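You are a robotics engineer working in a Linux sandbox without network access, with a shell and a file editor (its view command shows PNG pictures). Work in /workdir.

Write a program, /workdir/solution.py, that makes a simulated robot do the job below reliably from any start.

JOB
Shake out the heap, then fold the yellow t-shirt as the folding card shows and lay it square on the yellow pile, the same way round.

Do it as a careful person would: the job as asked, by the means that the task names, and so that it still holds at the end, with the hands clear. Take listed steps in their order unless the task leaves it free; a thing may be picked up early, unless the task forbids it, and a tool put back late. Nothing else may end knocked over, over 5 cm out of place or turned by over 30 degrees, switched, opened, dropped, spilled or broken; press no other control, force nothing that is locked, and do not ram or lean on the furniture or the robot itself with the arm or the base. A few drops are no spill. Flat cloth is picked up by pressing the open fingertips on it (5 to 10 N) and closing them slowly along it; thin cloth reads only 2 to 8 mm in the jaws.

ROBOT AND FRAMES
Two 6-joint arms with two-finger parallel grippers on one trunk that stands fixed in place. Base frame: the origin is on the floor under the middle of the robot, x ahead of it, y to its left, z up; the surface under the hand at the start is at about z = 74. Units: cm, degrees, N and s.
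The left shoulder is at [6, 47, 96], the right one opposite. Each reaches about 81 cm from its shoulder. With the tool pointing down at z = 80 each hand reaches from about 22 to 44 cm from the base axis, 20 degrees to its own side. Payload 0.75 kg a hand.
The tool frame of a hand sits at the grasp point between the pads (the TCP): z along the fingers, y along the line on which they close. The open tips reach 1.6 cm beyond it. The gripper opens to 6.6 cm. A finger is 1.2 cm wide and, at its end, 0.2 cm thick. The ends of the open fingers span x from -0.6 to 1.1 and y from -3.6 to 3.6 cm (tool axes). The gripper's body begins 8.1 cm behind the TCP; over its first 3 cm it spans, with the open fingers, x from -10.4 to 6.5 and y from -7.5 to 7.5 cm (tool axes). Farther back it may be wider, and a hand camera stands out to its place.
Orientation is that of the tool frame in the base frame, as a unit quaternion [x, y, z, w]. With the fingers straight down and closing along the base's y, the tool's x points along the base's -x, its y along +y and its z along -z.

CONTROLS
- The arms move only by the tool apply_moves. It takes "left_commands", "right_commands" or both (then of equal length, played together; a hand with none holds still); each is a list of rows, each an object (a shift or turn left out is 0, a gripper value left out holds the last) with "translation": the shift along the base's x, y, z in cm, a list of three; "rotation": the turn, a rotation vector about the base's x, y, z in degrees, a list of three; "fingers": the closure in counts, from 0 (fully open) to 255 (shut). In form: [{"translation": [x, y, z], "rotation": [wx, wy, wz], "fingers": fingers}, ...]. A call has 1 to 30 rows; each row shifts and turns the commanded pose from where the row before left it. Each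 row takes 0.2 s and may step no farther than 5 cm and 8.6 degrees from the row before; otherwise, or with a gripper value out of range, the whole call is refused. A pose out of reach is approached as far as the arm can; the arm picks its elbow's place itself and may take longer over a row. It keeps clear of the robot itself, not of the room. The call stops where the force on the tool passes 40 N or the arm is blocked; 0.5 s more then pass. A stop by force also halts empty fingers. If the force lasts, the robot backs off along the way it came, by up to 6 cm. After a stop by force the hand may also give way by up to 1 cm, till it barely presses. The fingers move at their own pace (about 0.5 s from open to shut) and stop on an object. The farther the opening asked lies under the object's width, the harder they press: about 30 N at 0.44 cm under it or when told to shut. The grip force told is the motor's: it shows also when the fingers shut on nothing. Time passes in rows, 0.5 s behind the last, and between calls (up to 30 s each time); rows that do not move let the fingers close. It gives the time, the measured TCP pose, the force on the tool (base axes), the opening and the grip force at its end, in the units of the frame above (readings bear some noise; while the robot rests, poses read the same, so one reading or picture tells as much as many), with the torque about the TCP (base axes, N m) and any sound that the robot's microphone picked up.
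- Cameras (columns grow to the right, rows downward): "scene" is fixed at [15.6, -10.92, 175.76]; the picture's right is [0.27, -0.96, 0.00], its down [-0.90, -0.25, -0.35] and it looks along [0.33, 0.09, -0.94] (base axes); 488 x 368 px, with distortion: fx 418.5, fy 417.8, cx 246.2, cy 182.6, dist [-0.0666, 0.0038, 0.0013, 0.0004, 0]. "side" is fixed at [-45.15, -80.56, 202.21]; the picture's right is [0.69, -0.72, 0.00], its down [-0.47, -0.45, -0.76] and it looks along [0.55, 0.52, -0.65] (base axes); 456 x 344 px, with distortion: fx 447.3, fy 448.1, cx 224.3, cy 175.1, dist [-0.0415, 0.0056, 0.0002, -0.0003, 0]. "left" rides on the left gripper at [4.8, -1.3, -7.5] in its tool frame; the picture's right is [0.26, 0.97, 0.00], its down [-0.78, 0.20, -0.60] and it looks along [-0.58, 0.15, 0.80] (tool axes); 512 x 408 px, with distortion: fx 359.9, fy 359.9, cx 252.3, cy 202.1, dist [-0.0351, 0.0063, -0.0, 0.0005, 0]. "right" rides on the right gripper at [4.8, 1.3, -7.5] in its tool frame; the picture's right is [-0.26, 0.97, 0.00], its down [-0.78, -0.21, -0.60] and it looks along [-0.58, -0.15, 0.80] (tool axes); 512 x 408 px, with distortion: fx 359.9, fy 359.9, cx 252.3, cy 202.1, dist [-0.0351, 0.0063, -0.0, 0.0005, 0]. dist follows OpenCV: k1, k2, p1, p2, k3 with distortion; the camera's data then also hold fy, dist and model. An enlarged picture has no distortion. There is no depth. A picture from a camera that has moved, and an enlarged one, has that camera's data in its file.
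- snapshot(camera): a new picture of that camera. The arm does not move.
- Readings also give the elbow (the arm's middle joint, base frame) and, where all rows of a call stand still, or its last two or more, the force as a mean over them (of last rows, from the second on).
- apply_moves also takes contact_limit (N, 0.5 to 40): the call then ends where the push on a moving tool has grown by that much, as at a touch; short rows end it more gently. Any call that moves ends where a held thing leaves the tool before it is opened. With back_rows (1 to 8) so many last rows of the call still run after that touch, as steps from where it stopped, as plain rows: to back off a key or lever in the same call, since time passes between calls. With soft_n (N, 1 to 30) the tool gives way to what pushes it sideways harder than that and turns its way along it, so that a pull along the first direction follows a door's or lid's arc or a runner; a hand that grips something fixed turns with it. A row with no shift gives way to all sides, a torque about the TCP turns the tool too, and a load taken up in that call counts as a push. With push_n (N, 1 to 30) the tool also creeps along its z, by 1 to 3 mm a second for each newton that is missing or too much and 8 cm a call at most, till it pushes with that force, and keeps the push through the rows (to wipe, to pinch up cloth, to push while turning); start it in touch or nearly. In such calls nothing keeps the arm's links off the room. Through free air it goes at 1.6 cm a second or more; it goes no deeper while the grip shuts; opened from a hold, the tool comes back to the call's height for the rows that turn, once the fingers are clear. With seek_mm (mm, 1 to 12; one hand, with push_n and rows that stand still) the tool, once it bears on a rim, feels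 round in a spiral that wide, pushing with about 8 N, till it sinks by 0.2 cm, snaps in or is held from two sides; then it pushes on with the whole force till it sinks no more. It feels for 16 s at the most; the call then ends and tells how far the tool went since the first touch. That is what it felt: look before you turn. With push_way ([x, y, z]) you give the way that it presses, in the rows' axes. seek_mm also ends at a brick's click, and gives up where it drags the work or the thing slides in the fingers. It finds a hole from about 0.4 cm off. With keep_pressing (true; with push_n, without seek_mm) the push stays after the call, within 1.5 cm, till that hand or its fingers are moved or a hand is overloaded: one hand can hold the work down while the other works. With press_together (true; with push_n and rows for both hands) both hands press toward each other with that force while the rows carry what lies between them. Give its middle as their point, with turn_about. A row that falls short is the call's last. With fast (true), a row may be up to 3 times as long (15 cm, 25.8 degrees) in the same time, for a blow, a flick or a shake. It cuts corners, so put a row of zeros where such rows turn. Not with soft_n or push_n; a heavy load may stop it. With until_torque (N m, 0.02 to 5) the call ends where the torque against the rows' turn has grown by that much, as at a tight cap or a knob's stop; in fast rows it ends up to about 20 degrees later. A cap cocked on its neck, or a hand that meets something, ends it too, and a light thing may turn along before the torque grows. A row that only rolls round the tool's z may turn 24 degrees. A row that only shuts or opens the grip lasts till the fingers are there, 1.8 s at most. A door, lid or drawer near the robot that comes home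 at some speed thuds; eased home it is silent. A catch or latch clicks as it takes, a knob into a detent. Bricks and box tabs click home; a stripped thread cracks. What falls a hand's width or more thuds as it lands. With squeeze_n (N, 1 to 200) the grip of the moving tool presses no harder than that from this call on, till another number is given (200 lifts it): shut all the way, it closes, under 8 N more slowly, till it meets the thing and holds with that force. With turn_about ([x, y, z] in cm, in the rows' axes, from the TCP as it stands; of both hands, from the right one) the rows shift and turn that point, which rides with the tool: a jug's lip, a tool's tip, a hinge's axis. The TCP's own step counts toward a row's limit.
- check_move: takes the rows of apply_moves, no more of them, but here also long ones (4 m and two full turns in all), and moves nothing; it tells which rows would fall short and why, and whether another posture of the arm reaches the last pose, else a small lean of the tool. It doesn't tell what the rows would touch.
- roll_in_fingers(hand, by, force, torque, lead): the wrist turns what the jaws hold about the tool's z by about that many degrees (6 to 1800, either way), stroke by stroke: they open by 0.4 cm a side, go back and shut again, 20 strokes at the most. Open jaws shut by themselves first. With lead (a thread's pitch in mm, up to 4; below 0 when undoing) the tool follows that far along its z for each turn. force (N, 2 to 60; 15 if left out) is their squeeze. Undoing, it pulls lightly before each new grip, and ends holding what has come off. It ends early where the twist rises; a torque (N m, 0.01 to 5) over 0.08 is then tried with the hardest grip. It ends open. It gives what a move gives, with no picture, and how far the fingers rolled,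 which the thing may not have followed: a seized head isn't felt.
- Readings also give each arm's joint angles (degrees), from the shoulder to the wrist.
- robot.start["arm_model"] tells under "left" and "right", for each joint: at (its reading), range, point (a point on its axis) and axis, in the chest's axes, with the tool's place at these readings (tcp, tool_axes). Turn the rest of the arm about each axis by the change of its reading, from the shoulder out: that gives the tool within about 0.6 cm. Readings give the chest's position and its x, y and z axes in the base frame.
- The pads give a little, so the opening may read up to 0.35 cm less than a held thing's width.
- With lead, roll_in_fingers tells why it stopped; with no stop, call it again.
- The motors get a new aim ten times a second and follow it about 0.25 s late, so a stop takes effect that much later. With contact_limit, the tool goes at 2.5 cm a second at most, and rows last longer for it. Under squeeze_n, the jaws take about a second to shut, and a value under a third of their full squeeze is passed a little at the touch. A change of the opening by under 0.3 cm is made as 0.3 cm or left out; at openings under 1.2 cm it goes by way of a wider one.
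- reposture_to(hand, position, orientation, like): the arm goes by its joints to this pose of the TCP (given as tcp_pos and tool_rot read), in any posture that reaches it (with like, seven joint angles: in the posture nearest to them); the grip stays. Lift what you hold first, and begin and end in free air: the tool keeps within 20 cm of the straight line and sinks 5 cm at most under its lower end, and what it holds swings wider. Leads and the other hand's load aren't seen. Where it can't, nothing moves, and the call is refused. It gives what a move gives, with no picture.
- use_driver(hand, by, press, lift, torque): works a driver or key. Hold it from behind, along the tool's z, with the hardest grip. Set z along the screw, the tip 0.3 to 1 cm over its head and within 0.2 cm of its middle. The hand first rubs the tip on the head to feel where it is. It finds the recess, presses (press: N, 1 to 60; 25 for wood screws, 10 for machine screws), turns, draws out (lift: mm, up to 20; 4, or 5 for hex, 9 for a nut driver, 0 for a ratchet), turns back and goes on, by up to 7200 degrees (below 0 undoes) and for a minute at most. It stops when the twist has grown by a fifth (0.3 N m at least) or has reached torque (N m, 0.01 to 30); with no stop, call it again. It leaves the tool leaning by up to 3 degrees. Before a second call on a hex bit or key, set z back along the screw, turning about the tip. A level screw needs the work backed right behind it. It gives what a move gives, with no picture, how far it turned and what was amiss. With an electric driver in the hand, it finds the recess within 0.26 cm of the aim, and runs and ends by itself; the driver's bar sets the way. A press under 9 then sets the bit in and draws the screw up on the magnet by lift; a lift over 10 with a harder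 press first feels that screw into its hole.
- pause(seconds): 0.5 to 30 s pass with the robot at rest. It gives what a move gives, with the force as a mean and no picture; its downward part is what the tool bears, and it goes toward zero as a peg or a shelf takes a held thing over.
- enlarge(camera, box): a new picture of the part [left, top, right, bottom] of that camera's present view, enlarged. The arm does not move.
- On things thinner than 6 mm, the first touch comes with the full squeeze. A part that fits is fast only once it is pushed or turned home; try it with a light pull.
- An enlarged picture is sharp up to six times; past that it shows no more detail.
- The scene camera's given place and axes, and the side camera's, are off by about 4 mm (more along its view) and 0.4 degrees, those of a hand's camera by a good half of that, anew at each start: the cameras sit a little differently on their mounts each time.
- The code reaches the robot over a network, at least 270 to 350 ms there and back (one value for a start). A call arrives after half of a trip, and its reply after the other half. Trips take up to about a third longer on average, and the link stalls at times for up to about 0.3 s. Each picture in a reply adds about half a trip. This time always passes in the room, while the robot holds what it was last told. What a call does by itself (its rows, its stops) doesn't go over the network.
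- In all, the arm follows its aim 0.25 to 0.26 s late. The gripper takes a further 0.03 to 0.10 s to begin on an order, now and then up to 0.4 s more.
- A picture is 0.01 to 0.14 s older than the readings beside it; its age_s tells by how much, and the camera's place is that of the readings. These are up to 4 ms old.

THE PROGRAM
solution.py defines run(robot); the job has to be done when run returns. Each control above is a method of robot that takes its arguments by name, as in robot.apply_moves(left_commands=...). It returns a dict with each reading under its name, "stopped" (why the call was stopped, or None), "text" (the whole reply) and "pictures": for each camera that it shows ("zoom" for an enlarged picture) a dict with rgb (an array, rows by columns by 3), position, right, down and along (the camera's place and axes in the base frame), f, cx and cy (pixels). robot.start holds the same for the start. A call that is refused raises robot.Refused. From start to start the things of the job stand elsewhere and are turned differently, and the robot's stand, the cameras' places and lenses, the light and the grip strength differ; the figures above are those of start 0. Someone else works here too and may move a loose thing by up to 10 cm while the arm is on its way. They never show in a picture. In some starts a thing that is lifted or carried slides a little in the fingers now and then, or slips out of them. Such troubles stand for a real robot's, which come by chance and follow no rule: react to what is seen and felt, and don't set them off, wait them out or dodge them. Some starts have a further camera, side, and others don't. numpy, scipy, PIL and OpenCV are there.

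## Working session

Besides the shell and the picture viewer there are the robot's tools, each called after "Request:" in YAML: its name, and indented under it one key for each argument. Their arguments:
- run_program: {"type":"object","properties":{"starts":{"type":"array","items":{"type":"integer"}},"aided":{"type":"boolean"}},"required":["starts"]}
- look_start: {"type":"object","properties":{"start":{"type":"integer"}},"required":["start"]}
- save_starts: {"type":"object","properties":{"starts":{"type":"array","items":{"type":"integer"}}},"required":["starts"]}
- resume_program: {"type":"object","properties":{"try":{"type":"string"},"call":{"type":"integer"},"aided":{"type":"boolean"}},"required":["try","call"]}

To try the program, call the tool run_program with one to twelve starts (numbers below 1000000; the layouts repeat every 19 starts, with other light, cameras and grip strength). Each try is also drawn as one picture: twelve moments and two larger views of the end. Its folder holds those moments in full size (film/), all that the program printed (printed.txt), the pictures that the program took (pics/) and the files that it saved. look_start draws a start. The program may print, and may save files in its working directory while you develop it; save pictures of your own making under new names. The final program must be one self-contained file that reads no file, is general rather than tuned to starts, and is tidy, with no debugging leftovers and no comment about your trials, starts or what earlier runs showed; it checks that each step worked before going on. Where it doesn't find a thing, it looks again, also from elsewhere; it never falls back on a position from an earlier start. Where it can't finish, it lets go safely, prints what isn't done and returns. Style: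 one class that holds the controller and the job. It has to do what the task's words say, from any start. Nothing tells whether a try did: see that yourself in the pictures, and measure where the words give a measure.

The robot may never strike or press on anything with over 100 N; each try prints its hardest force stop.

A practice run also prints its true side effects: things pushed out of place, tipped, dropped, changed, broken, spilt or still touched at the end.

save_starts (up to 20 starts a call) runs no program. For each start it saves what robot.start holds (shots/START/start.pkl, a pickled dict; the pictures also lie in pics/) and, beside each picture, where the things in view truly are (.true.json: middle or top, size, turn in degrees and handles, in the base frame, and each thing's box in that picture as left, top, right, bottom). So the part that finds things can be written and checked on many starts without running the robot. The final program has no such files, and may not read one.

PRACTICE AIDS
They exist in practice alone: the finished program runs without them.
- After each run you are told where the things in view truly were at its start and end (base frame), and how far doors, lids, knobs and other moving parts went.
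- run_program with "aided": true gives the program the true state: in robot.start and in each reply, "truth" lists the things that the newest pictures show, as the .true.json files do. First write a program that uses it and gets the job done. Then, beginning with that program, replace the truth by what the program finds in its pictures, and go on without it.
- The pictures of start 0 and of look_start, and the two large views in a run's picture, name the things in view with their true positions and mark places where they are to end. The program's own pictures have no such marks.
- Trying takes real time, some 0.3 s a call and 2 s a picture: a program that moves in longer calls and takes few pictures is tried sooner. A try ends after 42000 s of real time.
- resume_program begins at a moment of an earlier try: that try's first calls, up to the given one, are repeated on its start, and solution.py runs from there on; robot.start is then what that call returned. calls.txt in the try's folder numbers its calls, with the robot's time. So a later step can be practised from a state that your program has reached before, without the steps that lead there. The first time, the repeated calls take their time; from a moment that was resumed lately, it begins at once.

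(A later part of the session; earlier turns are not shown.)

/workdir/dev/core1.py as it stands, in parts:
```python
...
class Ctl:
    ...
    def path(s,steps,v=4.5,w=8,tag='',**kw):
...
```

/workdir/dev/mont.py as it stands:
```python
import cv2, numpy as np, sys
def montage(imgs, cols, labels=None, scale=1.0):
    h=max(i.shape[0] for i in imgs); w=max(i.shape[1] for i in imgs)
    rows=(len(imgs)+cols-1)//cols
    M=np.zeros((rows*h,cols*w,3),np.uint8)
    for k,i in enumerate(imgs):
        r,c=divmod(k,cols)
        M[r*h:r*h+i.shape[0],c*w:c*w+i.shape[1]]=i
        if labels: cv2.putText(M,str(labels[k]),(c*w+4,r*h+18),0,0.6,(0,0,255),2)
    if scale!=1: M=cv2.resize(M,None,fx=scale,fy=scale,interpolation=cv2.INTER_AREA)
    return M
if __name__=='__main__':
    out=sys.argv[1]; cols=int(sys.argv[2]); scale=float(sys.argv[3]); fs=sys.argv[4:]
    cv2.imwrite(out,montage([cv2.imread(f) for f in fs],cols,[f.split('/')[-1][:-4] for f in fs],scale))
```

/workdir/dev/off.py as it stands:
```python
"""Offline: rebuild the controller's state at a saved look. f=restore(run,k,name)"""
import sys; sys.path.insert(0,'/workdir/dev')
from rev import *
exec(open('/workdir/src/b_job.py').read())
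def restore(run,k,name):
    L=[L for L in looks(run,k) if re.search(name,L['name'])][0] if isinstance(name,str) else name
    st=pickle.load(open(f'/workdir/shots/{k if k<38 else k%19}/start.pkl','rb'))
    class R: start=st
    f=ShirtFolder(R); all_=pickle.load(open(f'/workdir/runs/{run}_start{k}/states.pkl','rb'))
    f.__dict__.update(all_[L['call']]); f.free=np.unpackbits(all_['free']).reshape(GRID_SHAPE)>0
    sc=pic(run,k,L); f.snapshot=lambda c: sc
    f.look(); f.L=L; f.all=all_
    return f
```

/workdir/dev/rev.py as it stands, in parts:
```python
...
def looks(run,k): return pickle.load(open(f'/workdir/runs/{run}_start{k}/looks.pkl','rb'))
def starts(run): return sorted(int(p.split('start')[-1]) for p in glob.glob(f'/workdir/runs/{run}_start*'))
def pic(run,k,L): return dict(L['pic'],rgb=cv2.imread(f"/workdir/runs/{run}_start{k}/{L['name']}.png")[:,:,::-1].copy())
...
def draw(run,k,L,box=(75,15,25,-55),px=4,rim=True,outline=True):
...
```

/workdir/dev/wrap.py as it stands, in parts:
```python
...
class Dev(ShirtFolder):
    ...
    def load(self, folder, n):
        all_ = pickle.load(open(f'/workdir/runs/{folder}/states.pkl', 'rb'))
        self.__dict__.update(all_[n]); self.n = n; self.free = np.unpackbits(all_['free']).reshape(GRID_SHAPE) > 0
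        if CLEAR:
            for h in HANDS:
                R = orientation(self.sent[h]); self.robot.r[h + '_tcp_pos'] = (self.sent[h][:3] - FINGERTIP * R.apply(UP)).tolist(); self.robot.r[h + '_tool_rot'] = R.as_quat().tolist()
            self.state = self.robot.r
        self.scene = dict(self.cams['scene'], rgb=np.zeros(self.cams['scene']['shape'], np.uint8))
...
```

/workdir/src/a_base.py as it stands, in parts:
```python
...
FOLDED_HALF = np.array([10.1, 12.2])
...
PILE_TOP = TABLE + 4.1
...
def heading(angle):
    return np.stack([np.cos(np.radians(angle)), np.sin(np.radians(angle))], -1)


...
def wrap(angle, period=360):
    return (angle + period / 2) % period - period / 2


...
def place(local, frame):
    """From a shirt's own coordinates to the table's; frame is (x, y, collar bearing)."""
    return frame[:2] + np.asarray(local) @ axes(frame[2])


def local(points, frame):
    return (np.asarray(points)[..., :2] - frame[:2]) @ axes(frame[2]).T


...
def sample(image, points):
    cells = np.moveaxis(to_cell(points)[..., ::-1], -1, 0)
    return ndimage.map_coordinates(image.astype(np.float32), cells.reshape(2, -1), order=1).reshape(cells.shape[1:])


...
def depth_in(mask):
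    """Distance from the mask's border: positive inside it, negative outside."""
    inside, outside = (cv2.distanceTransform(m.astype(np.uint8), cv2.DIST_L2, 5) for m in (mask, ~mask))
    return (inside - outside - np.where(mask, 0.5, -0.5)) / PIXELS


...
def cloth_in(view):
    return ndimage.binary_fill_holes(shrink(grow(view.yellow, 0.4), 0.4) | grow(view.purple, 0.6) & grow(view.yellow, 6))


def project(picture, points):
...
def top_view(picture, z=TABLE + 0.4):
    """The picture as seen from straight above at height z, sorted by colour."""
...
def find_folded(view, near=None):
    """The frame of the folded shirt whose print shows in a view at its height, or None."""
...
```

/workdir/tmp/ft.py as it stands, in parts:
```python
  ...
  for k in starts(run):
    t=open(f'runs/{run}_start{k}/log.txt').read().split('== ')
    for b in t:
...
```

View /workdir/tmp/a.png

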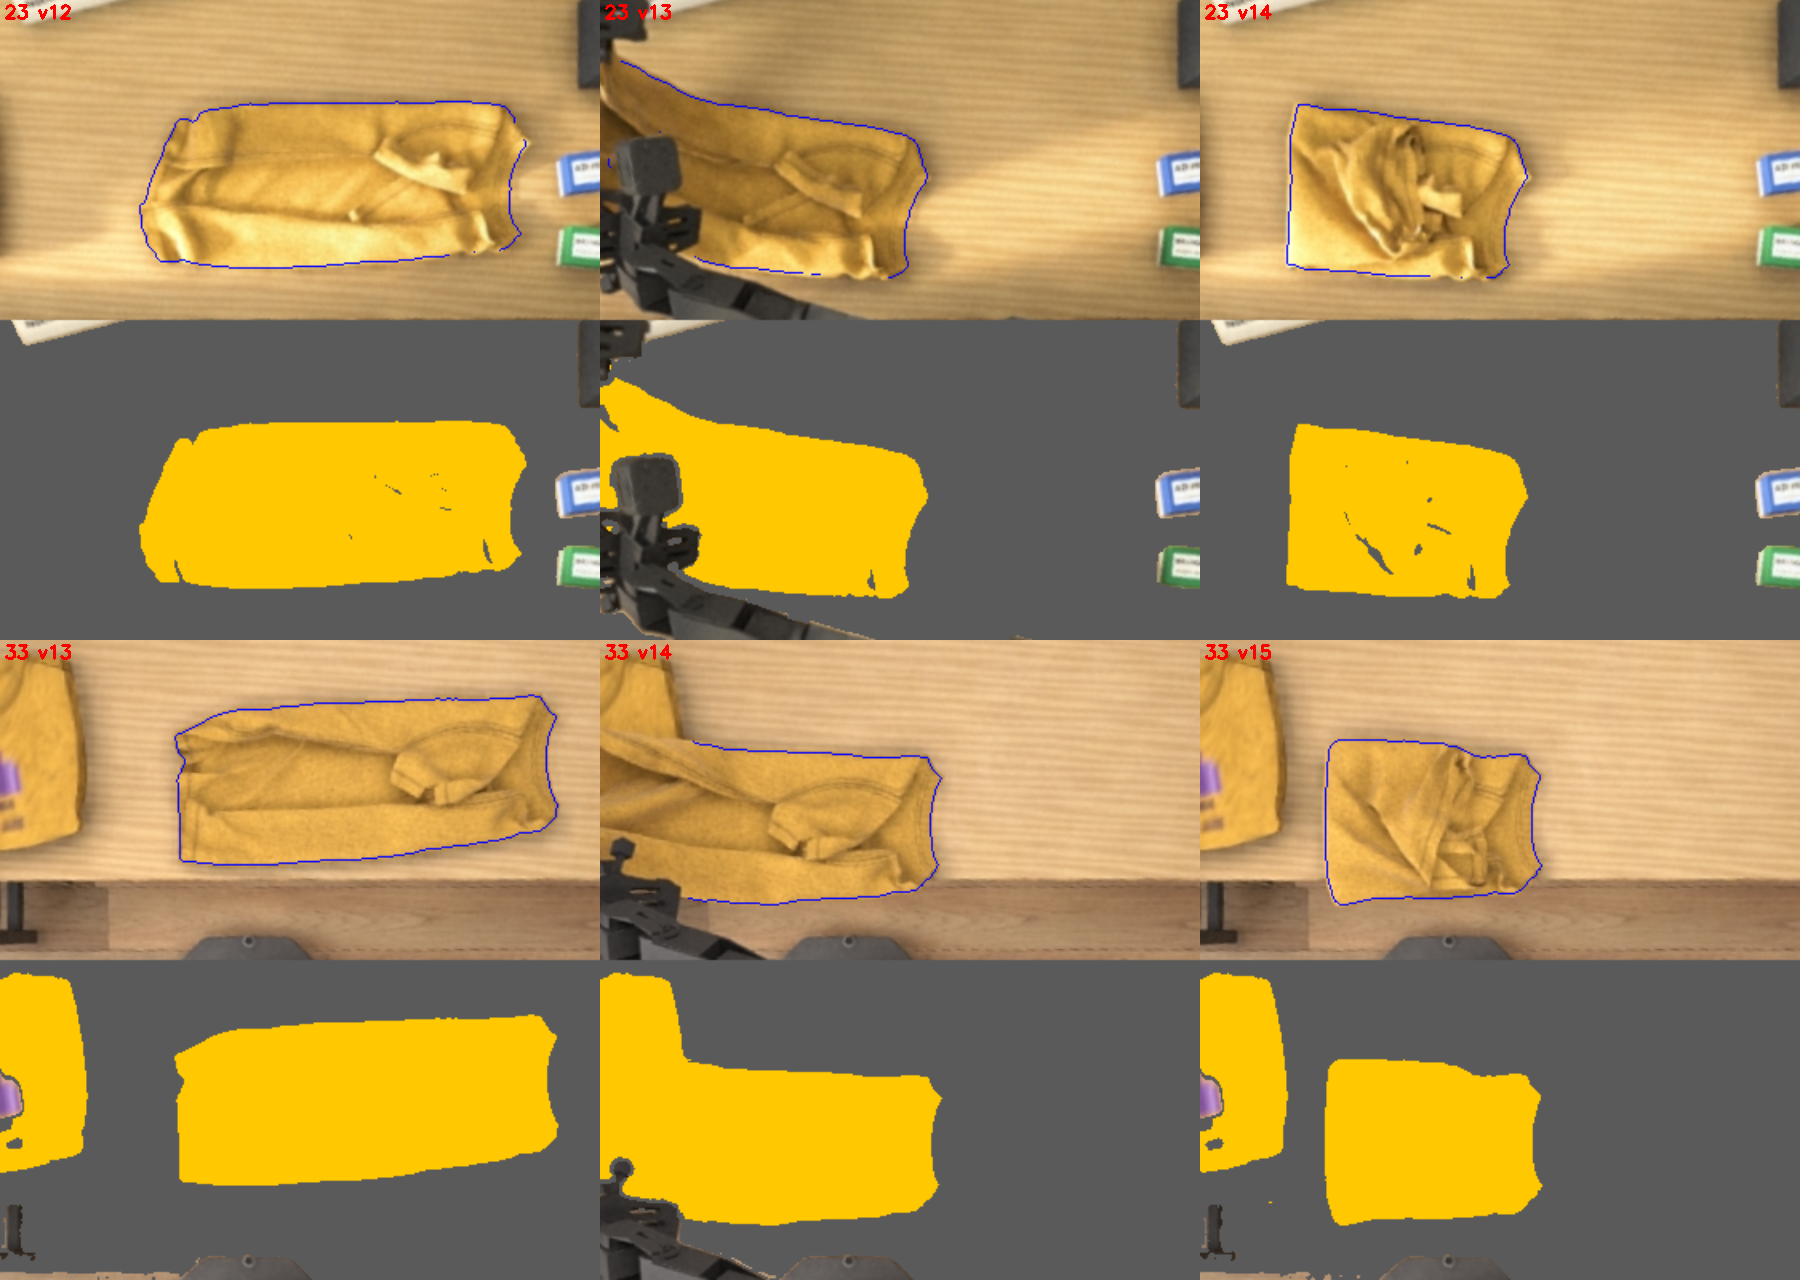

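```bash
cd /workdir; for k in 33 30 21; do echo "--- $k"; sed -n '/== fold_hem/,/== fetch_pile/p' runs/041_start$k/log.txt | cut -c1-200 | sed -E 's/(left|right) joints allow.*//; s/ q \[.*//' | head -34; done; python - <<'E'
import cv2,glob,numpy as np
ims=[cv2.resize(cv2.imread(sorted(glob.glob(f'/workdir/runs/041_start{k}/z_hem*_scene.png'))[0]),(600,452)) for k in (33,30,21,34,37,29)]
cv2.imwrite('/workdir/tmp/a.png',np.vstack([np.hstack(ims[:3]),np.hstack(ims[3:])]))
E
```

```text
--- 33
== fold_hem call 120 wall 2653 t 252.2
  pinch {'left': [48.2, 0.6, 74.0, 12.3, -6.5, 2.3], 'right': [34.0, 0.0, 74.0, 10.9, -8.6, 172.2]} [4.2, 4.2]
[121] fold_hem 16r wall 2660 t 257.3  
     l [48.2, 3.5, 76.8, 12.6, -5.9, 2.5] err [0.0, 0.8, 0.2] F [0.6, -0.7, 0.9] w 4.15
     r [34.2, 1.6, 76.5, 9.9, -8.3, 172.3] err [-0.1, -0.5, -0.1] F [1.3, 0.6, 0.4] w 4.22
[122] fold_hem 13r push wall 2716 t 260.8  
     l [49.1, 0.0, 74.8, 17.2, -10.5, 2.9] err [0.8, 0.9, 0.5] F [-0.3, 1.6, 8.5] w 0.47
     r [33.9, 0.2, 74.3, 10.3, -8.1, 172.7] err [-0.1, 0.4, -0.2] F [3.1, 4.3, 9.8] w 0.53
  widths [0.47, 0.53] {'left': [0.8, -0.6], 'right': [-0.1, 0.2]} gap 15.1
[123] fold_hem 11r wall 2766 t 264.0  
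     l [44.7, 23.2, 90.9, 12.1, -5.8, 2.3] err [-0.2, 0.6, -1.2] F [1.8, -2.3, -0.4] w 0.15
     r [31.0, 22.5, 90.2, 29.0, 46.0, 172.7] err [0.4, -0.8, -1.5] F [-1.1, -4.9, 0.4] w 0.4
  look v14_fold_hem 124 T [[35.4, 21.4, 91.7], [44.1, 23.3, 89.9], [34.7, -2.6, 77.3], [38.0, -6.9, 74.5]] neck [37.3, -16.8, 74.2] open 0.43 top 92.0 pile [45.3, 24.9, 4.0]
  needed [-2.4, 29.8] height 18.0
  match [39.6, -2.1, -87.8] -> [36.6, -4.9, -95.8]
[125] fold_hem 15r wall 2839 t 269.0  
     l [44.8, -9.8, 76.7, 15.4, -31.7, -13.1] err [0.1, 1.3, -1.3] F [-1.3, 2.6, 0.8] w 0.15
     r [30.3, -9.8, 78.2, 3.2, 29.9, 162.3] err [-0.3, -0.2, 0.2] F [0.2, 0.0, 0.9] w 0.4
[126] fold_hem 6r wall 2877 t 271.5  
     l [42.7, -7.1, 83.2, 14.0, -30.4, -13.8] err [-0.7, 1.1, -3.2] F [0.3, -0.7, -1.7] w 3.25
     r [29.5, -13.0, 85.6, 2.2, 28.7, 161.8] err [-0.6, -0.7, -1.2] F [-1.2, -0.1, -3.1] w 3.19
[127] fold_hem 13r wall 2881 t 275.0  
     l [20.1, 62.3, 103.8, 0.1, -0.2, 47.0] err [0.1, 0.3, -0.2] F [-1.4, -1.3, -1.3] w 3.25
     r [20.0, -65.6, 103.8, 0.2, 0.2, -52.9] err [-0.0, 0.4, -0.2] F [-1.1, 1.0, -1.1] w 3.19
  look v15_fold_hem 128 T [[35.4, -10.8, 77.0], [44.3, -7.8, 76.6], [35.0, -3.8, 76.1], [37.9, -7.2, 74.5]] neck [37.3, -16.9, 74.2] open 0.28 top 79.4 pile [45.3, 24.9, 4.0]
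  ends [-14.5, 12.6] sides [-9.1, 10.1]
== fetch_pile call 129 wall 2883 t 275.0
--- 30
== fold_hem call 175 wall 4545 t 399.5
  pinch {'left': [46.9, -0.2, 74.0, 9.3, -7.9, -5.1], 'right': [31.5, -0.4, 74.0, 5.3, -7.6, 174.3]} [4.2, 4.2]
[176] fold_hem 16r wall 4548 t 404.5  
     l [46.6, 2.7, 76.5, 9.1, -5.6, -4.7] err [-0.3, 0.7, -0.1] F [0.7, 0.0, 0.3] w 4.2
     r [30.7, 1.7, 76.4, 4.2, -7.5, 174.5] err [-0.9, 0.1, -0.2] F [-1.5, -1.9, 0.5] w 4.16
[177] fold_hem 13r push wall 4590 t 407.9  
     l [47.1, -0.6, 74.2, 12.9, -9.9, -4.4] err [0.2, 0.9, -0.3] F [-2.7, 4.0, 8.3] w 0.58
     r [31.5, -0.2, 74.3, 4.9, -6.3, 174.7] err [-0.8, 1.0, -0.3] F [1.6, 6.2, 9.3] w 0.4
  widths [0.58, 0.4] {'left': [0.2, -0.4], 'right': [-0.0, 0.1]} gap 15.7
[178] fold_hem 12r wall 4631 t 411.2  
     l [48.3, 21.6, 92.8, 8.0, -5.4, -4.3] err [-0.3, 0.2, -1.0] F [3.0, -2.1, -0.4] w 0.3
     r [33.7, 21.9, 92.8, 29.1, 52.0, 174.9] err [-0.3, -0.1, -1.2] F [0.0, -3.1, 1.0] w 0.36
  look v19_fold_hem 179 T [[39.7, 22.2, 93.5], [46.0, 22.5, 95.1], [35.5, -0.4, 77.2], [44.0, -1.3, 75.0]] neck [40.4, -12.4, 74.2] open 0.4 top 95.1 pile [43.4, 25.1, 6.0]
  needed [1.3, 31.4] height 20.2
  match [38.9, -1.7, -94.4] -> [39.2, -2.4, -94.4]
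[180] fold_hem 14r wall 4682 t 415.6  
     l [47.4, -7.9, 77.6, 16.3, -29.5, -3.1] err [-0.3, 0.9, -0.4] F [0.9, -0.5, 1.5] w 0.32
     r [32.2, -7.3, 78.2, 3.9, 30.5, 165.7] err [-0.8, 0.4, 0.2] F [-1.0, -0.3, -0.4] w 0.36
[181] fold_hem 6r wall 4711 t 417.9  
     l [45.1, -5.3, 83.8, 14.2, -27.9, -3.1] err [-1.0, 0.8, -2.7] F [0.0, -0.7, -2.7] w 3.2
     r [31.5, -10.5, 85.6, 2.8, 29.0, 170.7] err [-1.2, -0.1, -1.2] F [0.6, 0.3, -1.7] w 3.16
[182] fold_hem 14r wall 4718 t 421.6  
     l [19.7, 61.5, 103.8, -1.3, 0.2, 47.1] err [-0.2, -0.0, -0.2] F [-1.0, -0.7, -1.7] w 3.2
     r [19.2, -65.2, 103.9, -0.8, -0.1, -52.9] err [-0.7, 0.7, -0.1] F [-1.2, 0.7, -1.2] w 3.16
  look v20_fold_hem 183 T [[38.1, -6.7, 75.7], [44.7, -10.6, 75.5], [35.5, -1.4, 76.1], [44.1, -1.8, 74.7]] neck [40.2, -12.7, 74.2] open 0.27 top 78.9 pile [43.4, 25.1, 6.5]
  ends [-13.1, 11.8] sides [-9.6, 9.8]
== fetch_pile call 184 wall 4720 t 421.6
--- 21
== fold_hem call 110 wall 2571 t 229.6
  pinch {'left': [47.9, 2.1, 74.0, 3.6, -7.2, -3.0], 'right': [31.6, 2.9, 74.0, 14.2, -6.6, 1.8]} [5.0, 5.0]
[111] fold_hem 11r wall 2574 t 234.7  
     l [47.6, 4.9, 76.6, 3.9, -7.9, -2.8] err [-0.4, 0.3, -0.0] F [0.3, 0.0, 1.0] w 5.04
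     r [30.9, 4.9, 76.1, 15.1, -4.8, 2.2] err [-0.6, -0.4, -0.5] F [-0.6, -2.4, 1.0] w 4.98
[112] fold_hem 13r push wall 2633 t 238.9  
     l [48.4, 1.9, 74.4, 6.8, -10.8, -2.5] err [0.1, 0.7, 0.1] F [-2.6, 4.8, 9.0] w 0.55
     r [31.7, 3.3, 74.5, 15.1, -4.8, 2.5] err [-0.6, 0.7, -0.4] F [0.5, 4.2, 9.4] w 0.55
  widths [0.55, 0.55] {'left': [0.5, -0.2], 'right': [0.0, 0.4]} gap 16.8
[113] fold_hem 11r wall 2690 t 242.1  
     l [51.7, 19.7, 94.7, 2.9, -7.5, -2.8] err [-0.2, 0.0, -1.4] F [3.9, -2.1, -0.8] w 0.33
     r [36.0, 20.6, 93.8, 37.1, 44.5, 1.6] err [-0.1, -0.6, -2.4] F [-0.1, -2.5, -0.4] w 0.46
  look v12_fold_hem 114 T [[41.2, 20.1, 95.7], [48.4, 20.0, 96.8], [41.0, -3.2, 76.3], [46.2, -5.0, 74.6]] neck [41.2, -14.4, 74.2] open 0.39 top 96.9 pile [51.9, 27.4, 13.5]
  needed [2.7, 28.6] height 22.3
  match [40.4, -1.7, -93.1] -> [43.4, -3.3, -95.1]
[115] fold_hem 14r wall 2772 t 246.9  
     l [50.7, -8.6, 77.5, 21.8, -37.4, -6.9] err [-0.2, 0.7, -0.5] F [-0.2, 0.1, 0.6] w 0.33
     r [34.2, -7.6, 78.1, 5.4, 30.8, -12.2] err [-0.7, 0.1, 0.1] F [1.1, 0.6, 0.9] w 0.46
[116] fold_hem 6r wall 2811 t 249.2  
     l [48.0, -5.6, 83.6, 20.6, -36.7, -7.5] err [-1.0, 0.4, -2.5] F [0.9, -1.7, -1.7] w 3.23
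     r [33.4, -10.8, 85.4, 4.3, 29.3, -12.5] err [-1.0, -0.3, -1.3] F [0.3, 0.2, -1.8] w 3.17
[117] fold_hem 8r wall 2818 t 251.8  
     l [19.5, 62.1, 104.0, 1.0, -1.2, 46.9] err [-0.5, 0.1, 0.0] F [-1.0, -0.5, -1.3] w 3.23
     r [20.2, -65.0, 103.5, 0.6, 1.4, -53.9] err [0.2, 0.9, -0.5] F [-0.9, 1.1, -0.7] w 3.17
  look v13_fold_hem 118 T [[39.9, -9.6, 75.9], [46.1, -11.0, 77.0], [41.7, -4.5, 75.6], [46.2, -5.1, 74.5]] neck [41.0, -14.2, 74.2] open 0.27 top 78.6 pile [51.9, 27.4, 13.5]
  ends [-13.5, 12.5] sides [-10.6, 10.3]
== fetch_pile call 119 wall 2820 t 251.8
```

View /workdir/tmp/a.png

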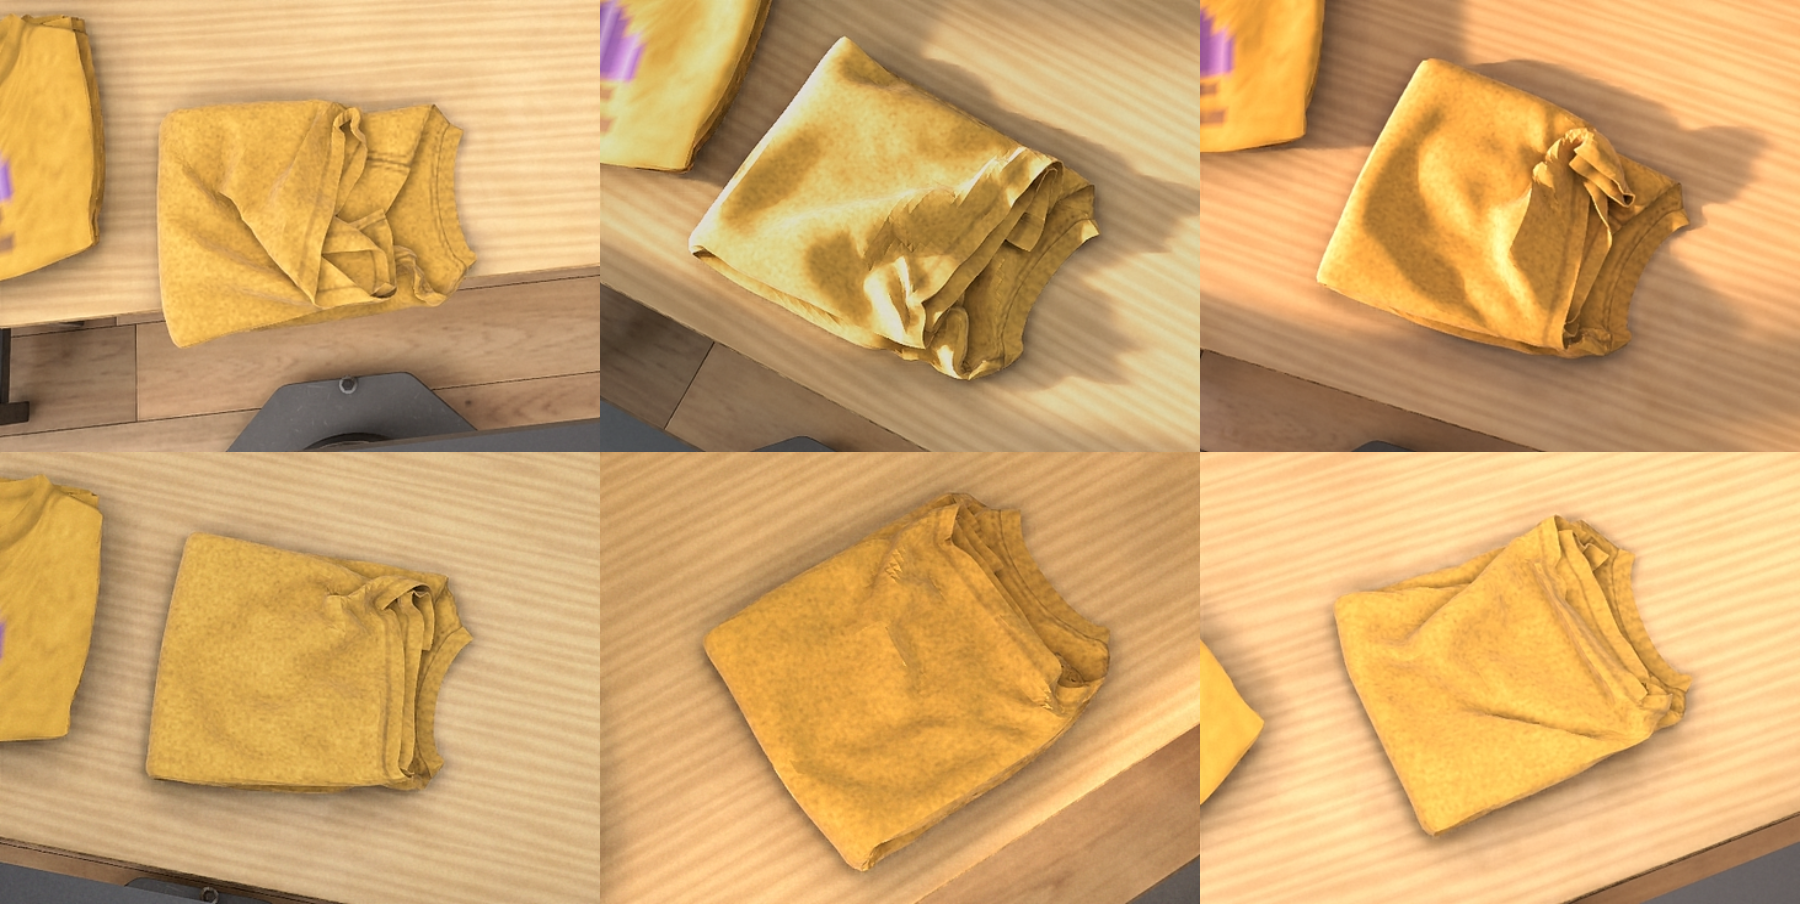

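```bash
cd /workdir; cat > tmp/pb.py <<'E'
import sys,json; sys.path.insert(0,'/workdir/dev')
from rev import *
E=[]
for k in range(0,38):
    s=pickle.load(open(f'shots/{k}/start.pkl','rb')); f=find_folded(top_view(s['pictures']['scene'],PILE_TOP))
    T=json.load(open(glob.glob(f'shots/{k}/pics/*scene.true.json')[0])); T=T if isinstance(T,list) else T['things']
    t=[t for t in T if 'pile' in t['name'] and 'yellow' in t['name']]
    if k==0: print(t)
    if f is None or not t: print(k,'none',f); continue
    t=t[0]; c=t.get('top') or t.get('middle'); a=[v for kk,v in t.items() if 'turn' in kk or 'yaw' in kk][0]
    tf=np.r_[c[:2],a+90]; e=np.r_[local(f,tf),wrap(f[2]-tf[2],90)]; E.append(e); print(k,np.round(f,1),np.round(e,1))
print(np.mean(E,0),np.std(E,0))
E
python tmp/pb.py
```

```text
[]
0 none None
1 none [47.06185828 22.19453945  7.5       ]
2 none [50.862628   27.78369648 14.        ]
3 none None
4 none None
5 none None
6 none None
7 none [ 53.03950455  39.643568   -13.        ]
8 none [43.37666171 33.36779277 12.5       ]
9 none None
10 none [46.25549783 30.85926128 19.        ]
11 none None
12 none [38.80066385 39.83049714 -4.        ]
13 none [37.99187625 33.87164153 53.5       ]
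14 none [47.15651521 20.75556767  8.5       ]
15 none [39.13487817 27.97639545  1.        ]
16 none None
17 none None
18 none [ 48.75810905  33.5955949  -26.        ]
19 none None
20 none None
21 none None
22 none [41.48699023 23.21450733  3.        ]
23 none None
24 none [44.85143505 41.99018674 -2.        ]
25 none None
26 none [ 52.63401425  40.04735087 -13.        ]
27 none None
28 none [49.8769056  19.17924888  2.5       ]
29 none None
30 none None
31 none None
32 none None
33 none None
34 none None
35 none [43.87806046 32.53616768  1.        ]
36 none None
37 none [ 47.41091015  32.49390714 -24.5       ]
nan nan
numpy/_core/fromnumeric.py:3860: RuntimeWarning: Mean of empty slice.
  return _methods._mean(a, axis=axis, dtype=dtype,
numpy/_core/_methods.py:144: RuntimeWarning: invalid value encountered in scalar divide
  ret = ret.dtype.type(ret / rcount)
numpy/_core/_methods.py:222: RuntimeWarning: Degrees of freedom <= 0 for slice
  ret = _var(a, axis=axis, dtype=dtype, out=out, ddof=ddof,
numpy/_core/_methods.py:180: RuntimeWarning: invalid value encountered in divide
  arrmean = um.true_divide(arrmean, div, out=arrmean,
numpy/_core/_methods.py:214: RuntimeWarning: invalid value encountered in scalar divide
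  ret = ret.dtype.type(ret / rcount)
```

```bash
cd /workdir; python - <<'E'
import json,glob
T=json.load(open(glob.glob('shots/1/pics/*scene.true.json')[0])); T=T if isinstance(T,list) else T['things']
for t in T:
    if 'yellow' in t['name']: print(t)
E
cat tmp/sq.py | head -30
```

```text
{'name': 'yellow t-shirt', 'centre': [46.6, -0.7, 77.5], 'corners': [[34.8, -2.5, 74.3], [53.8, -6.9, 79.9], [55.6, 3.0, 77.1], [40.9, 10.2, 74.3]], 'top_z': 84.3, 'own_corners': [[51.2, -5.3, 74.1], [44.9, -2.4, 74.1], [43.4, 9.5, 74.1], [49.2, 3.1, 74.1]], 'lies_open': 0.17, 'neck': [48.0, 1.6, 81.6], 'box': [280, 152, 339, 240]}
{'name': 'folded yellow t-shirt', 'centre': [46.7, 21.5, 77.1], 'size': [21.5, 24.4, 2.1], 'yaw': -80.0, 'tilt': 0, 'foot_top_z': [76.1, 78.1], 'box': [178, 140, 259, 223]}
{'name': 'folded yellow t-shirt', 'centre': [47.8, 22.8, 75.0], 'size': [21.5, 24.4, 2.1], 'yaw': -83.0, 'tilt': 0, 'foot_top_z': [73.8, 76.2], 'box': [179, 144, 193, 224]}
import sys; sys.path.insert(0,'/workdir/dev')
from rev import *
run=sys.argv[1]
for k in [int(a) for a in sys.argv[2:]] or starts(run):
    Ls=looks(run,k); P=None
    for L in Ls:
        f=[t for t in L['truth'] or [] if t['name']=='folded yellow t-shirt' and t['centre'][2]>76]
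        onp=L['T'] and L['T']['centre'][2]>78.5 and not L['held']
        if f and not onp: P=f[0]; est=L['pile']
        if onp and P and re.search('stack|start',L['name']):
            fr=np.r_[P['centre'][:2],P.get('yaw',P.get('turn',P.get('turn_deg',0)))+90]; T=L['T']
            c=local(T['corners'],fr); c=c[np.argsort(np.arctan2(c[:,1],c[:,0]))]
            print(k,L['name'],'est',np.round(np.r_[local(est,fr),est[2]-fr[2]],1),'now',np.round(np.r_[local(L['pile'],fr),L['pile'][2]-fr[2]],1),'corners',np.round(c,1).tolist(),'centre',np.round(local(T['centre'],fr),1),'neck',np.round(local(T['neck'],fr),1),'top',T['top_z'],T['centre'][2])
            break
    if k==21: print(P)
```

```bash
cd /workdir; sed -i "s/t=\[t for t in T if 'pile' in t\['name'\] and 'yellow' in t\['name'\]\]/t=[t for t in T if t['name']=='folded yellow t-shirt' and t['centre'][2]>76]; lo=[t for t in T if t['name']=='folded yellow t-shirt' and t['centre'][2]<76]/; s/c=t.get('top') or t.get('middle')/c=t['centre']/; s/print(k,np.round(f,1),np.round(e,1))/print(k,np.round(f,1),np.round(e,1),lo and (np.round(local(lo[0]['centre'],tf),1),lo[0]['yaw']-a))/; /if k==0/d" tmp/pb.py; python tmp/pb.py | grep -v none
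cat > tmp/pc.py <<'E'
import sys,json; sys.path.insert(0,'/workdir/dev')
from rev import *
ims=[];lab=[]
for run,k in (('041',21),('041',34),('041',37),('041',29),('041',26),('041',24),('041',23),('041',33)):
    L=looks(run,k)[0]; t=[t for t in L['truth'] if t['name']=='folded yellow t-shirt' and t['centre'][2]>76][0]; tf=np.r_[t['centre'][:2],t['yaw']+90]
    p=pic(run,k,L); V,U=np.meshgrid(np.arange(17,-17,-1/12),np.arange(16,-16,-1/12),indexing='ij'); P=place(np.dstack([U,V]),tf)
    uv=project(p,np.dstack([P,np.full(U.shape,77.8)])).astype(np.float32); o=cv2.remap(p['rgb'],uv[...,0],uv[...,1],cv2.INTER_CUBIC)[:,:,::-1].copy()
    c=lambda q:np.round((np.array([16,17])-q)*12).astype(np.int32); B=np.array([(1,1),(1,-1),(-1,-1),(-1,1)])
    cv2.polylines(o,[c(B*(10.75,12.2))],True,(0,255,0),1); cv2.polylines(o,[c(local(place(B*FOLDED_HALF,L['pile']),tf))],True,(255,0,0),1)
    ims.append(o); lab.append(f"{k} {np.round(np.r_[local(L['pile'],tf),L['pile'][2]-tf[2]],1)}")
cv2.imwrite('/workdir/tmp/a.png',montage(ims,4,lab,1))
E
python tmp/pc.py
```

```text
1 [47.1 22.2  7.5] [ 0.6  0.5 -2.5] (array([1.1, 1.3]), -3.0)
2 [50.9 27.8 14. ] [ 0.6  0.  -3. ] (array([1. , 1.3]), -2.0)
7 [ 53.   39.6 -13. ] [ 0.   0.3 -3. ] (array([-0.3,  1.1]), -2.0)
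8 [43.4 33.4 12.5] [ 0.7 -0.5 -1.5] (array([1. , 1.4]), -3.0)
10 [46.3 30.9 19. ] [ 0.   0.3 -5. ] (array([0.4, 1. ]), -2.0)
12 [38.8 39.8 -4. ] [ 0.6 -0.6 -4. ] (array([0.3, 0.9]), -3.0)
13 [38.  33.9 53.5] [ 0.1  0.5 -1.5] (array([1.1, 1.3]), -3.0)
14 [47.2 20.8  8.5] [0.3 1.1 1.5] (array([0.9, 1.3]), -2.0)
15 [39.1 28.   1. ] [ 0.2  0.4 -5. ] (array([0.8, 1.3]), -3.0)
18 [ 48.8  33.6 -26. ] [ 0.7  1.1 -4. ] (array([0.7, 0.8]), -3.0)
22 [41.5 23.2  3. ] [ 0.4  0.8 -2. ] (array([0.8, 1.3]), -2.0)
24 [44.9 42.  -2. ] [-0.4 -1.3 -2. ] (array([0.4, 0.9]), -2.0)
26 [ 52.6  40.  -13. ] [ 0.3 -0.1 -3. ] (array([-0.3,  1.1]), -2.0)
28 [49.9 19.2  2.5] [ 0.5 -0.3 -4.5] (array([0.8, 1.3]), -3.0)
35 [43.9 32.5  1. ] [ 0.8 -0.1 -6. ] (array([0.7, 1.3]), -3.0)
37 [ 47.4  32.5 -24.5] [-0.9  0.3 -2.5] (array([0.7, 0.8]), -3.0)
[ 0.29312638  0.14790383 -3.        ] [0.42854959 0.61891697 1.74104853]Traceback (most recent call last):
  File "/workdir/tmp/pc.py", line 5, in <module>
    L=looks(run,k)[0]; t=[t for t in L['truth'] if t['name']=='folded yellow t-shirt' and t['centre'][2]>76][0]; tf=np.r_[t['centre'][:2],t['yaw']+90]
                         ~~~~~~~~~~~~~~~~~~~~~~~~~~~~~~~~~~~~~~~~~~~~~~~~~~~~~~~~~~~~~~~~~~~~~~~~~~~~~~~~~~~^^^
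IndexError: list index out of range
```

```bash
cd /workdir; python - <<'E'
s=open('tmp/pc.py').read()
s=s.replace("L=looks(run,k)[0]; t=[t for t in L['truth']","L=looks(run,k)[0]; T=json.load(open(glob.glob(f'shots/{k}/pics/*scene.true.json')[0])); T=T if isinstance(T,list) else T['things']; t=[t for t in T+L['truth']")
open('tmp/pc.py','w').write(s)
E
python tmp/pc.py
```

```text
(no output)
```

View /workdir/tmp/a.png

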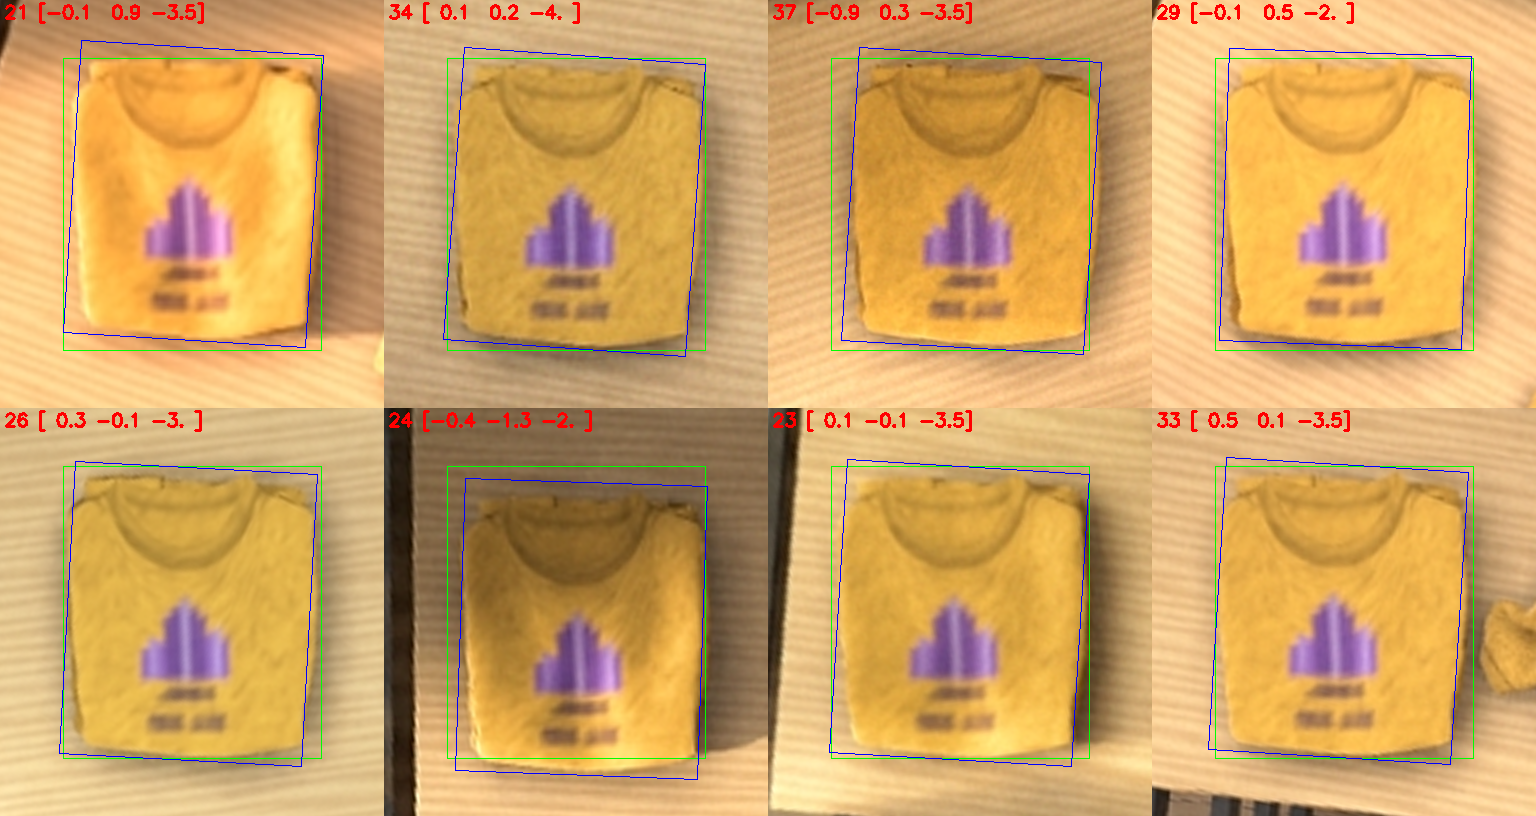

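```bash
cd /workdir; for k in 19 30; do echo "--- $k"; grep -B14 -m1 -E 'EXPECT the shirt slipped' runs/041_start$k/log.txt | cut -c1-260 | sed -E 's/(left|right) joints allow.*//; s/ q \[.*//'; done; grep -c slipped runs/03[4-9]_start*/log.txt runs/040_start*/log.txt | grep -v ':0'
```

```text
--- 19
  look v15_hang_and_trail 133 T [[38.5, 10.7, 76.1], [38.9, -8.0, 75.6], [40.9, -39.8, 88.4], [35.6, -5.1, 74.1]] neck [42.4, -24.5, 74.2] open 0.32 top 90.8 pile [40.6, 24.6, 1.5]
  pinch {'left': [38.0, 8.2, 74.0, 0.0, -0.0, -24.2]} [3.5]
[134] start 9r wall 3191 t 294.2  
     l [38.3, 8.5, 75.5, 0.2, 0.0, -23.8] err [0.3, 0.3, -0.6] F [0.7, -0.6, 0.5] w 3.47
[135] start 6r push wall 3241 t 297.2  
     l [37.9, 7.9, 74.4, 0.8, -0.6, -24.6] err [0.2, -0.0, -1.0] F [0.3, -1.3, 7.0] w 0.17
  widths [0.17] {'left': [-0.1, -0.3]} gap 50.3
== hang_and_drape call 135 wall 3241 t 297.2
[136] hang_and_drape 10r wall 3291 t 300.1  
     l [47.0, 7.3, 122.3, 34.4, -34.1, -24.5] err [1.0, -0.7, -1.7] F [-0.3, 0.0, -1.8] w 0.1
     r [45.7, -41.0, 123.3, 21.1, 3.3, 12.5] err [-0.3, 0.5, -0.7] F [-0.3, 1.0, -0.8] w 0.27
[137] hang_and_drape 12r wall 3324 t 303.0 stopped in row 10 (left hand): the held thing left the tool; the commanded pose is now the measured one 
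     l [46.5, 8.0, 112.7, 22.1, -21.6, -24.3] err [0.5, 0.1, -11.3] F [-1.5, 1.2, -1.4] w 0.0
     r [45.7, -41.1, 113.1, 1.3, 0.5, 12.6] err [-0.3, 0.6, -10.9] F [-0.3, -0.4, -2.4] w 0.27
!! EXPECT the shirt slipped from the fingers
--- 30
  look v03_hang_and_trail 65 T [[35.9, 1.6, 75.3], [44.5, -14.7, 75.9], [40.3, -44.2, 89.6], [41.0, -6.1, 74.3]] neck [32.7, -32.0, 75.5] open 0.34 top 90.7 pile [44.5, 20.4, 4.5]
  pinch {'left': [36.6, -1.0, 74.0, -0.0, -0.0, -113.7]} [3.5]
[66] start 13r wall 562 t 91.7  
     l [36.4, -0.9, 76.8, -2.4, 0.9, -113.9] err [-0.1, 0.1, 0.7] F [0.2, -0.3, 0.3] w 3.5
[67] start 6r push wall 646 t 94.5  
     l [36.4, -1.1, 74.0, -2.3, 0.7, -113.9] err [-0.1, 0.0, -0.0] F [-2.0, 4.2, 5.4] w 0.32
  widths [0.32] {'left': [-0.2, -0.1]} gap 46.7
== hang_and_drape call 67 wall 646 t 94.5
[68] hang_and_drape 10r wall 739 t 97.7  
     l [46.2, 4.4, 122.7, 33.0, -36.4, -114.6] err [0.3, -1.1, -1.3] F [2.5, -3.6, 1.4] w 0.32
     r [46.9, -43.3, 123.7, 20.4, 3.3, 47.9] err [1.0, 0.5, -0.3] F [2.7, 0.3, 2.2] w 0.74
[69] hang_and_drape 12r wall 831 t 100.8 stopped in row 11 (right hand): the held thing left the tool; the commanded pose is now the measured one 
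     l [46.3, 4.9, 120.4, 30.5, -33.6, -114.6] err [0.5, -0.7, -3.6] F [0.3, 0.4, -1.9] w 0.32
     r [46.6, -43.3, 121.8, 15.0, 2.6, 47.4] err [0.7, 0.4, -2.2] F [1.2, -0.3, -1.0] w 0.0
!! EXPECT the shirt slipped from the fingers
```

```bash
cd /workdir; cat > tmp/cp.py <<'E'
import sys; sys.path.insert(0,'/workdir/dev')
from off import *
ims=[];lab=[]
for run in ('039','040','041'):
  for k in starts(run):
    log=open(f'runs/{run}_start{k}/log.txt').read()
    if '== stack' not in log: continue
    b=log[log.index('== stack'):]; w=re.search(r"widths (\[.*?\]) (\{.*?\})",b)
    if not w: continue
    call=int(re.search(r'call (\d+)',b).group(1)); L=[L for L in looks(run,k) if L['call']<=call][-1]
    p=pic(run,k,L); v=top_view(p); d=depth_in(cloth_in(v)); g=L['grips'][-2:] if len(L['grips'])==2 else L['grips'][:2]
    out=[]
    for pose,op in g:
        ends=[pose[:2]+s*op/2*heading(pose[5]+90) for s in(1,-1)]; out.append(np.round(sorted(sample(d,np.array(ends))),1).tolist())
    print(run,k,w.group(1),w.group(2),'depth outer/inner',out)
    c=np.mean([q[0][:2] for q in g],0); ims.append(draw(run,k,L,box=(c[0]+15,c[1]+14,c[0]-15,c[1]-10) if 0 else (c[0]+15,c[0]-15,c[1]+14,c[1]-10),px=11,rim=False,outline=False)); lab.append(f'{run} {k} {w.group(1)}')
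cv2.imwrite('/workdir/tmp/a.png',montage(ims,6,lab,1))
E
python tmp/cp.py
```

```text
039 2 [0.84] {'right': [0.4, 0.2]} depth outer/inner []
numpy/_core/fromnumeric.py:3860: RuntimeWarning: Mean of empty slice.
  return _methods._mean(a, axis=axis, dtype=dtype,
numpy/_core/_methods.py:144: RuntimeWarning: invalid value encountered in scalar divide
  ret = ret.dtype.type(ret / rcount)
Traceback (most recent call last):
  File "/workdir/tmp/cp.py", line 16, in <module>
    c=np.mean([q[0][:2] for q in g],0); ims.append(draw(run,k,L,box=(c[0]+15,c[1]+14,c[0]-15,c[1]-10) if 0 else (c[0]+15,c[0]-15,c[1]+14,c[1]-10),px=11,rim=False,outline=False)); lab.append(f'{run} {k} {w.group(1)}')
                                                                                                                 ~^^^
IndexError: invalid index to scalar variable.
```

```bash
cd /workdir; sed -i "s/    out=\[\]/    out=[]\n    if len(g)<2: continue/" tmp/cp.py; python tmp/cp.py
```

```text
039 6 [0.82, 0.78] {'left': [-0.2, -0.6], 'right': [0.2, 0.2]} depth outer/inner [[-1.5, 3.299999952316284], [-1.600000023841858, 3.200000047683716]]
039 9 [0.36, 0.36] {'left': [-0.4, -0.7], 'right': [-0.0, 0.4]} depth outer/inner [[-1.399999976158142, 3.299999952316284], [-1.600000023841858, 3.299999952316284]]
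039 16 [0.82, 0.76] {'left': [0.1, -0.7], 'right': [0.5, -0.0]} depth outer/inner [[-1.7000000476837158, 3.299999952316284], [-1.600000023841858, 3.4000000953674316]]
039 17 [0.76, 0.79] {'left': [-0.1, -0.4], 'right': [0.4, 0.0]} depth outer/inner [[-1.5, 3.299999952316284], [-2.0, 3.299999952316284]]
040 22 [0.28, 0.34] {'left': [0.0, -0.5], 'right': [0.2, 0.2]} depth outer/inner [[-1.600000023841858, 3.299999952316284], [-1.399999976158142, 3.299999952316284]]
040 27 [0.62, 0.37] {'left': [-0.0, -0.6], 'right': [-0.1, 0.3]} depth outer/inner [[-1.399999976158142, 3.5], [-1.2999999523162842, 3.200000047683716]]
041 21 [0.82, 0.66] {'left': [-0.3, -1.5], 'right': [0.2, 0.1]} depth outer/inner [[-2.5, 3.200000047683716], [-1.5, 3.200000047683716]]
041 29 [0.67, 0.86] {'left': [-0.2, -1.1], 'right': [0.2, 0.3]} depth outer/inner [[-2.200000047683716, 3.200000047683716], [-2.0, 3.299999952316284]]
041 30 [0.28, 0.82] {'left': [-0.2, -0.4], 'right': [0.2, 0.3]} depth outer/inner [[-2.299999952316284, 3.299999952316284], [-1.2999999523162842, 2.799999952316284]]
041 33 [0.53, 0.43] {'left': [0.0, -0.8], 'right': [-0.0, 0.6]} depth outer/inner [[-1.7000000476837158, 3.299999952316284], [-1.2000000476837158, 3.200000047683716]]
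041 34 [0.8, 0.84] {'left': [-0.1, -0.9], 'right': [0.5, 0.2]} depth outer/inner [[-2.0, 3.0999999046325684], [-1.399999976158142, 3.299999952316284]]
041 37 [0.73, 0.73] {'left': [-0.2, -1.0], 'right': [0.7, 0.1]} depth outer/inner [[-2.299999952316284, 3.299999952316284], [-1.399999976158142, 3.200000047683716]]
```

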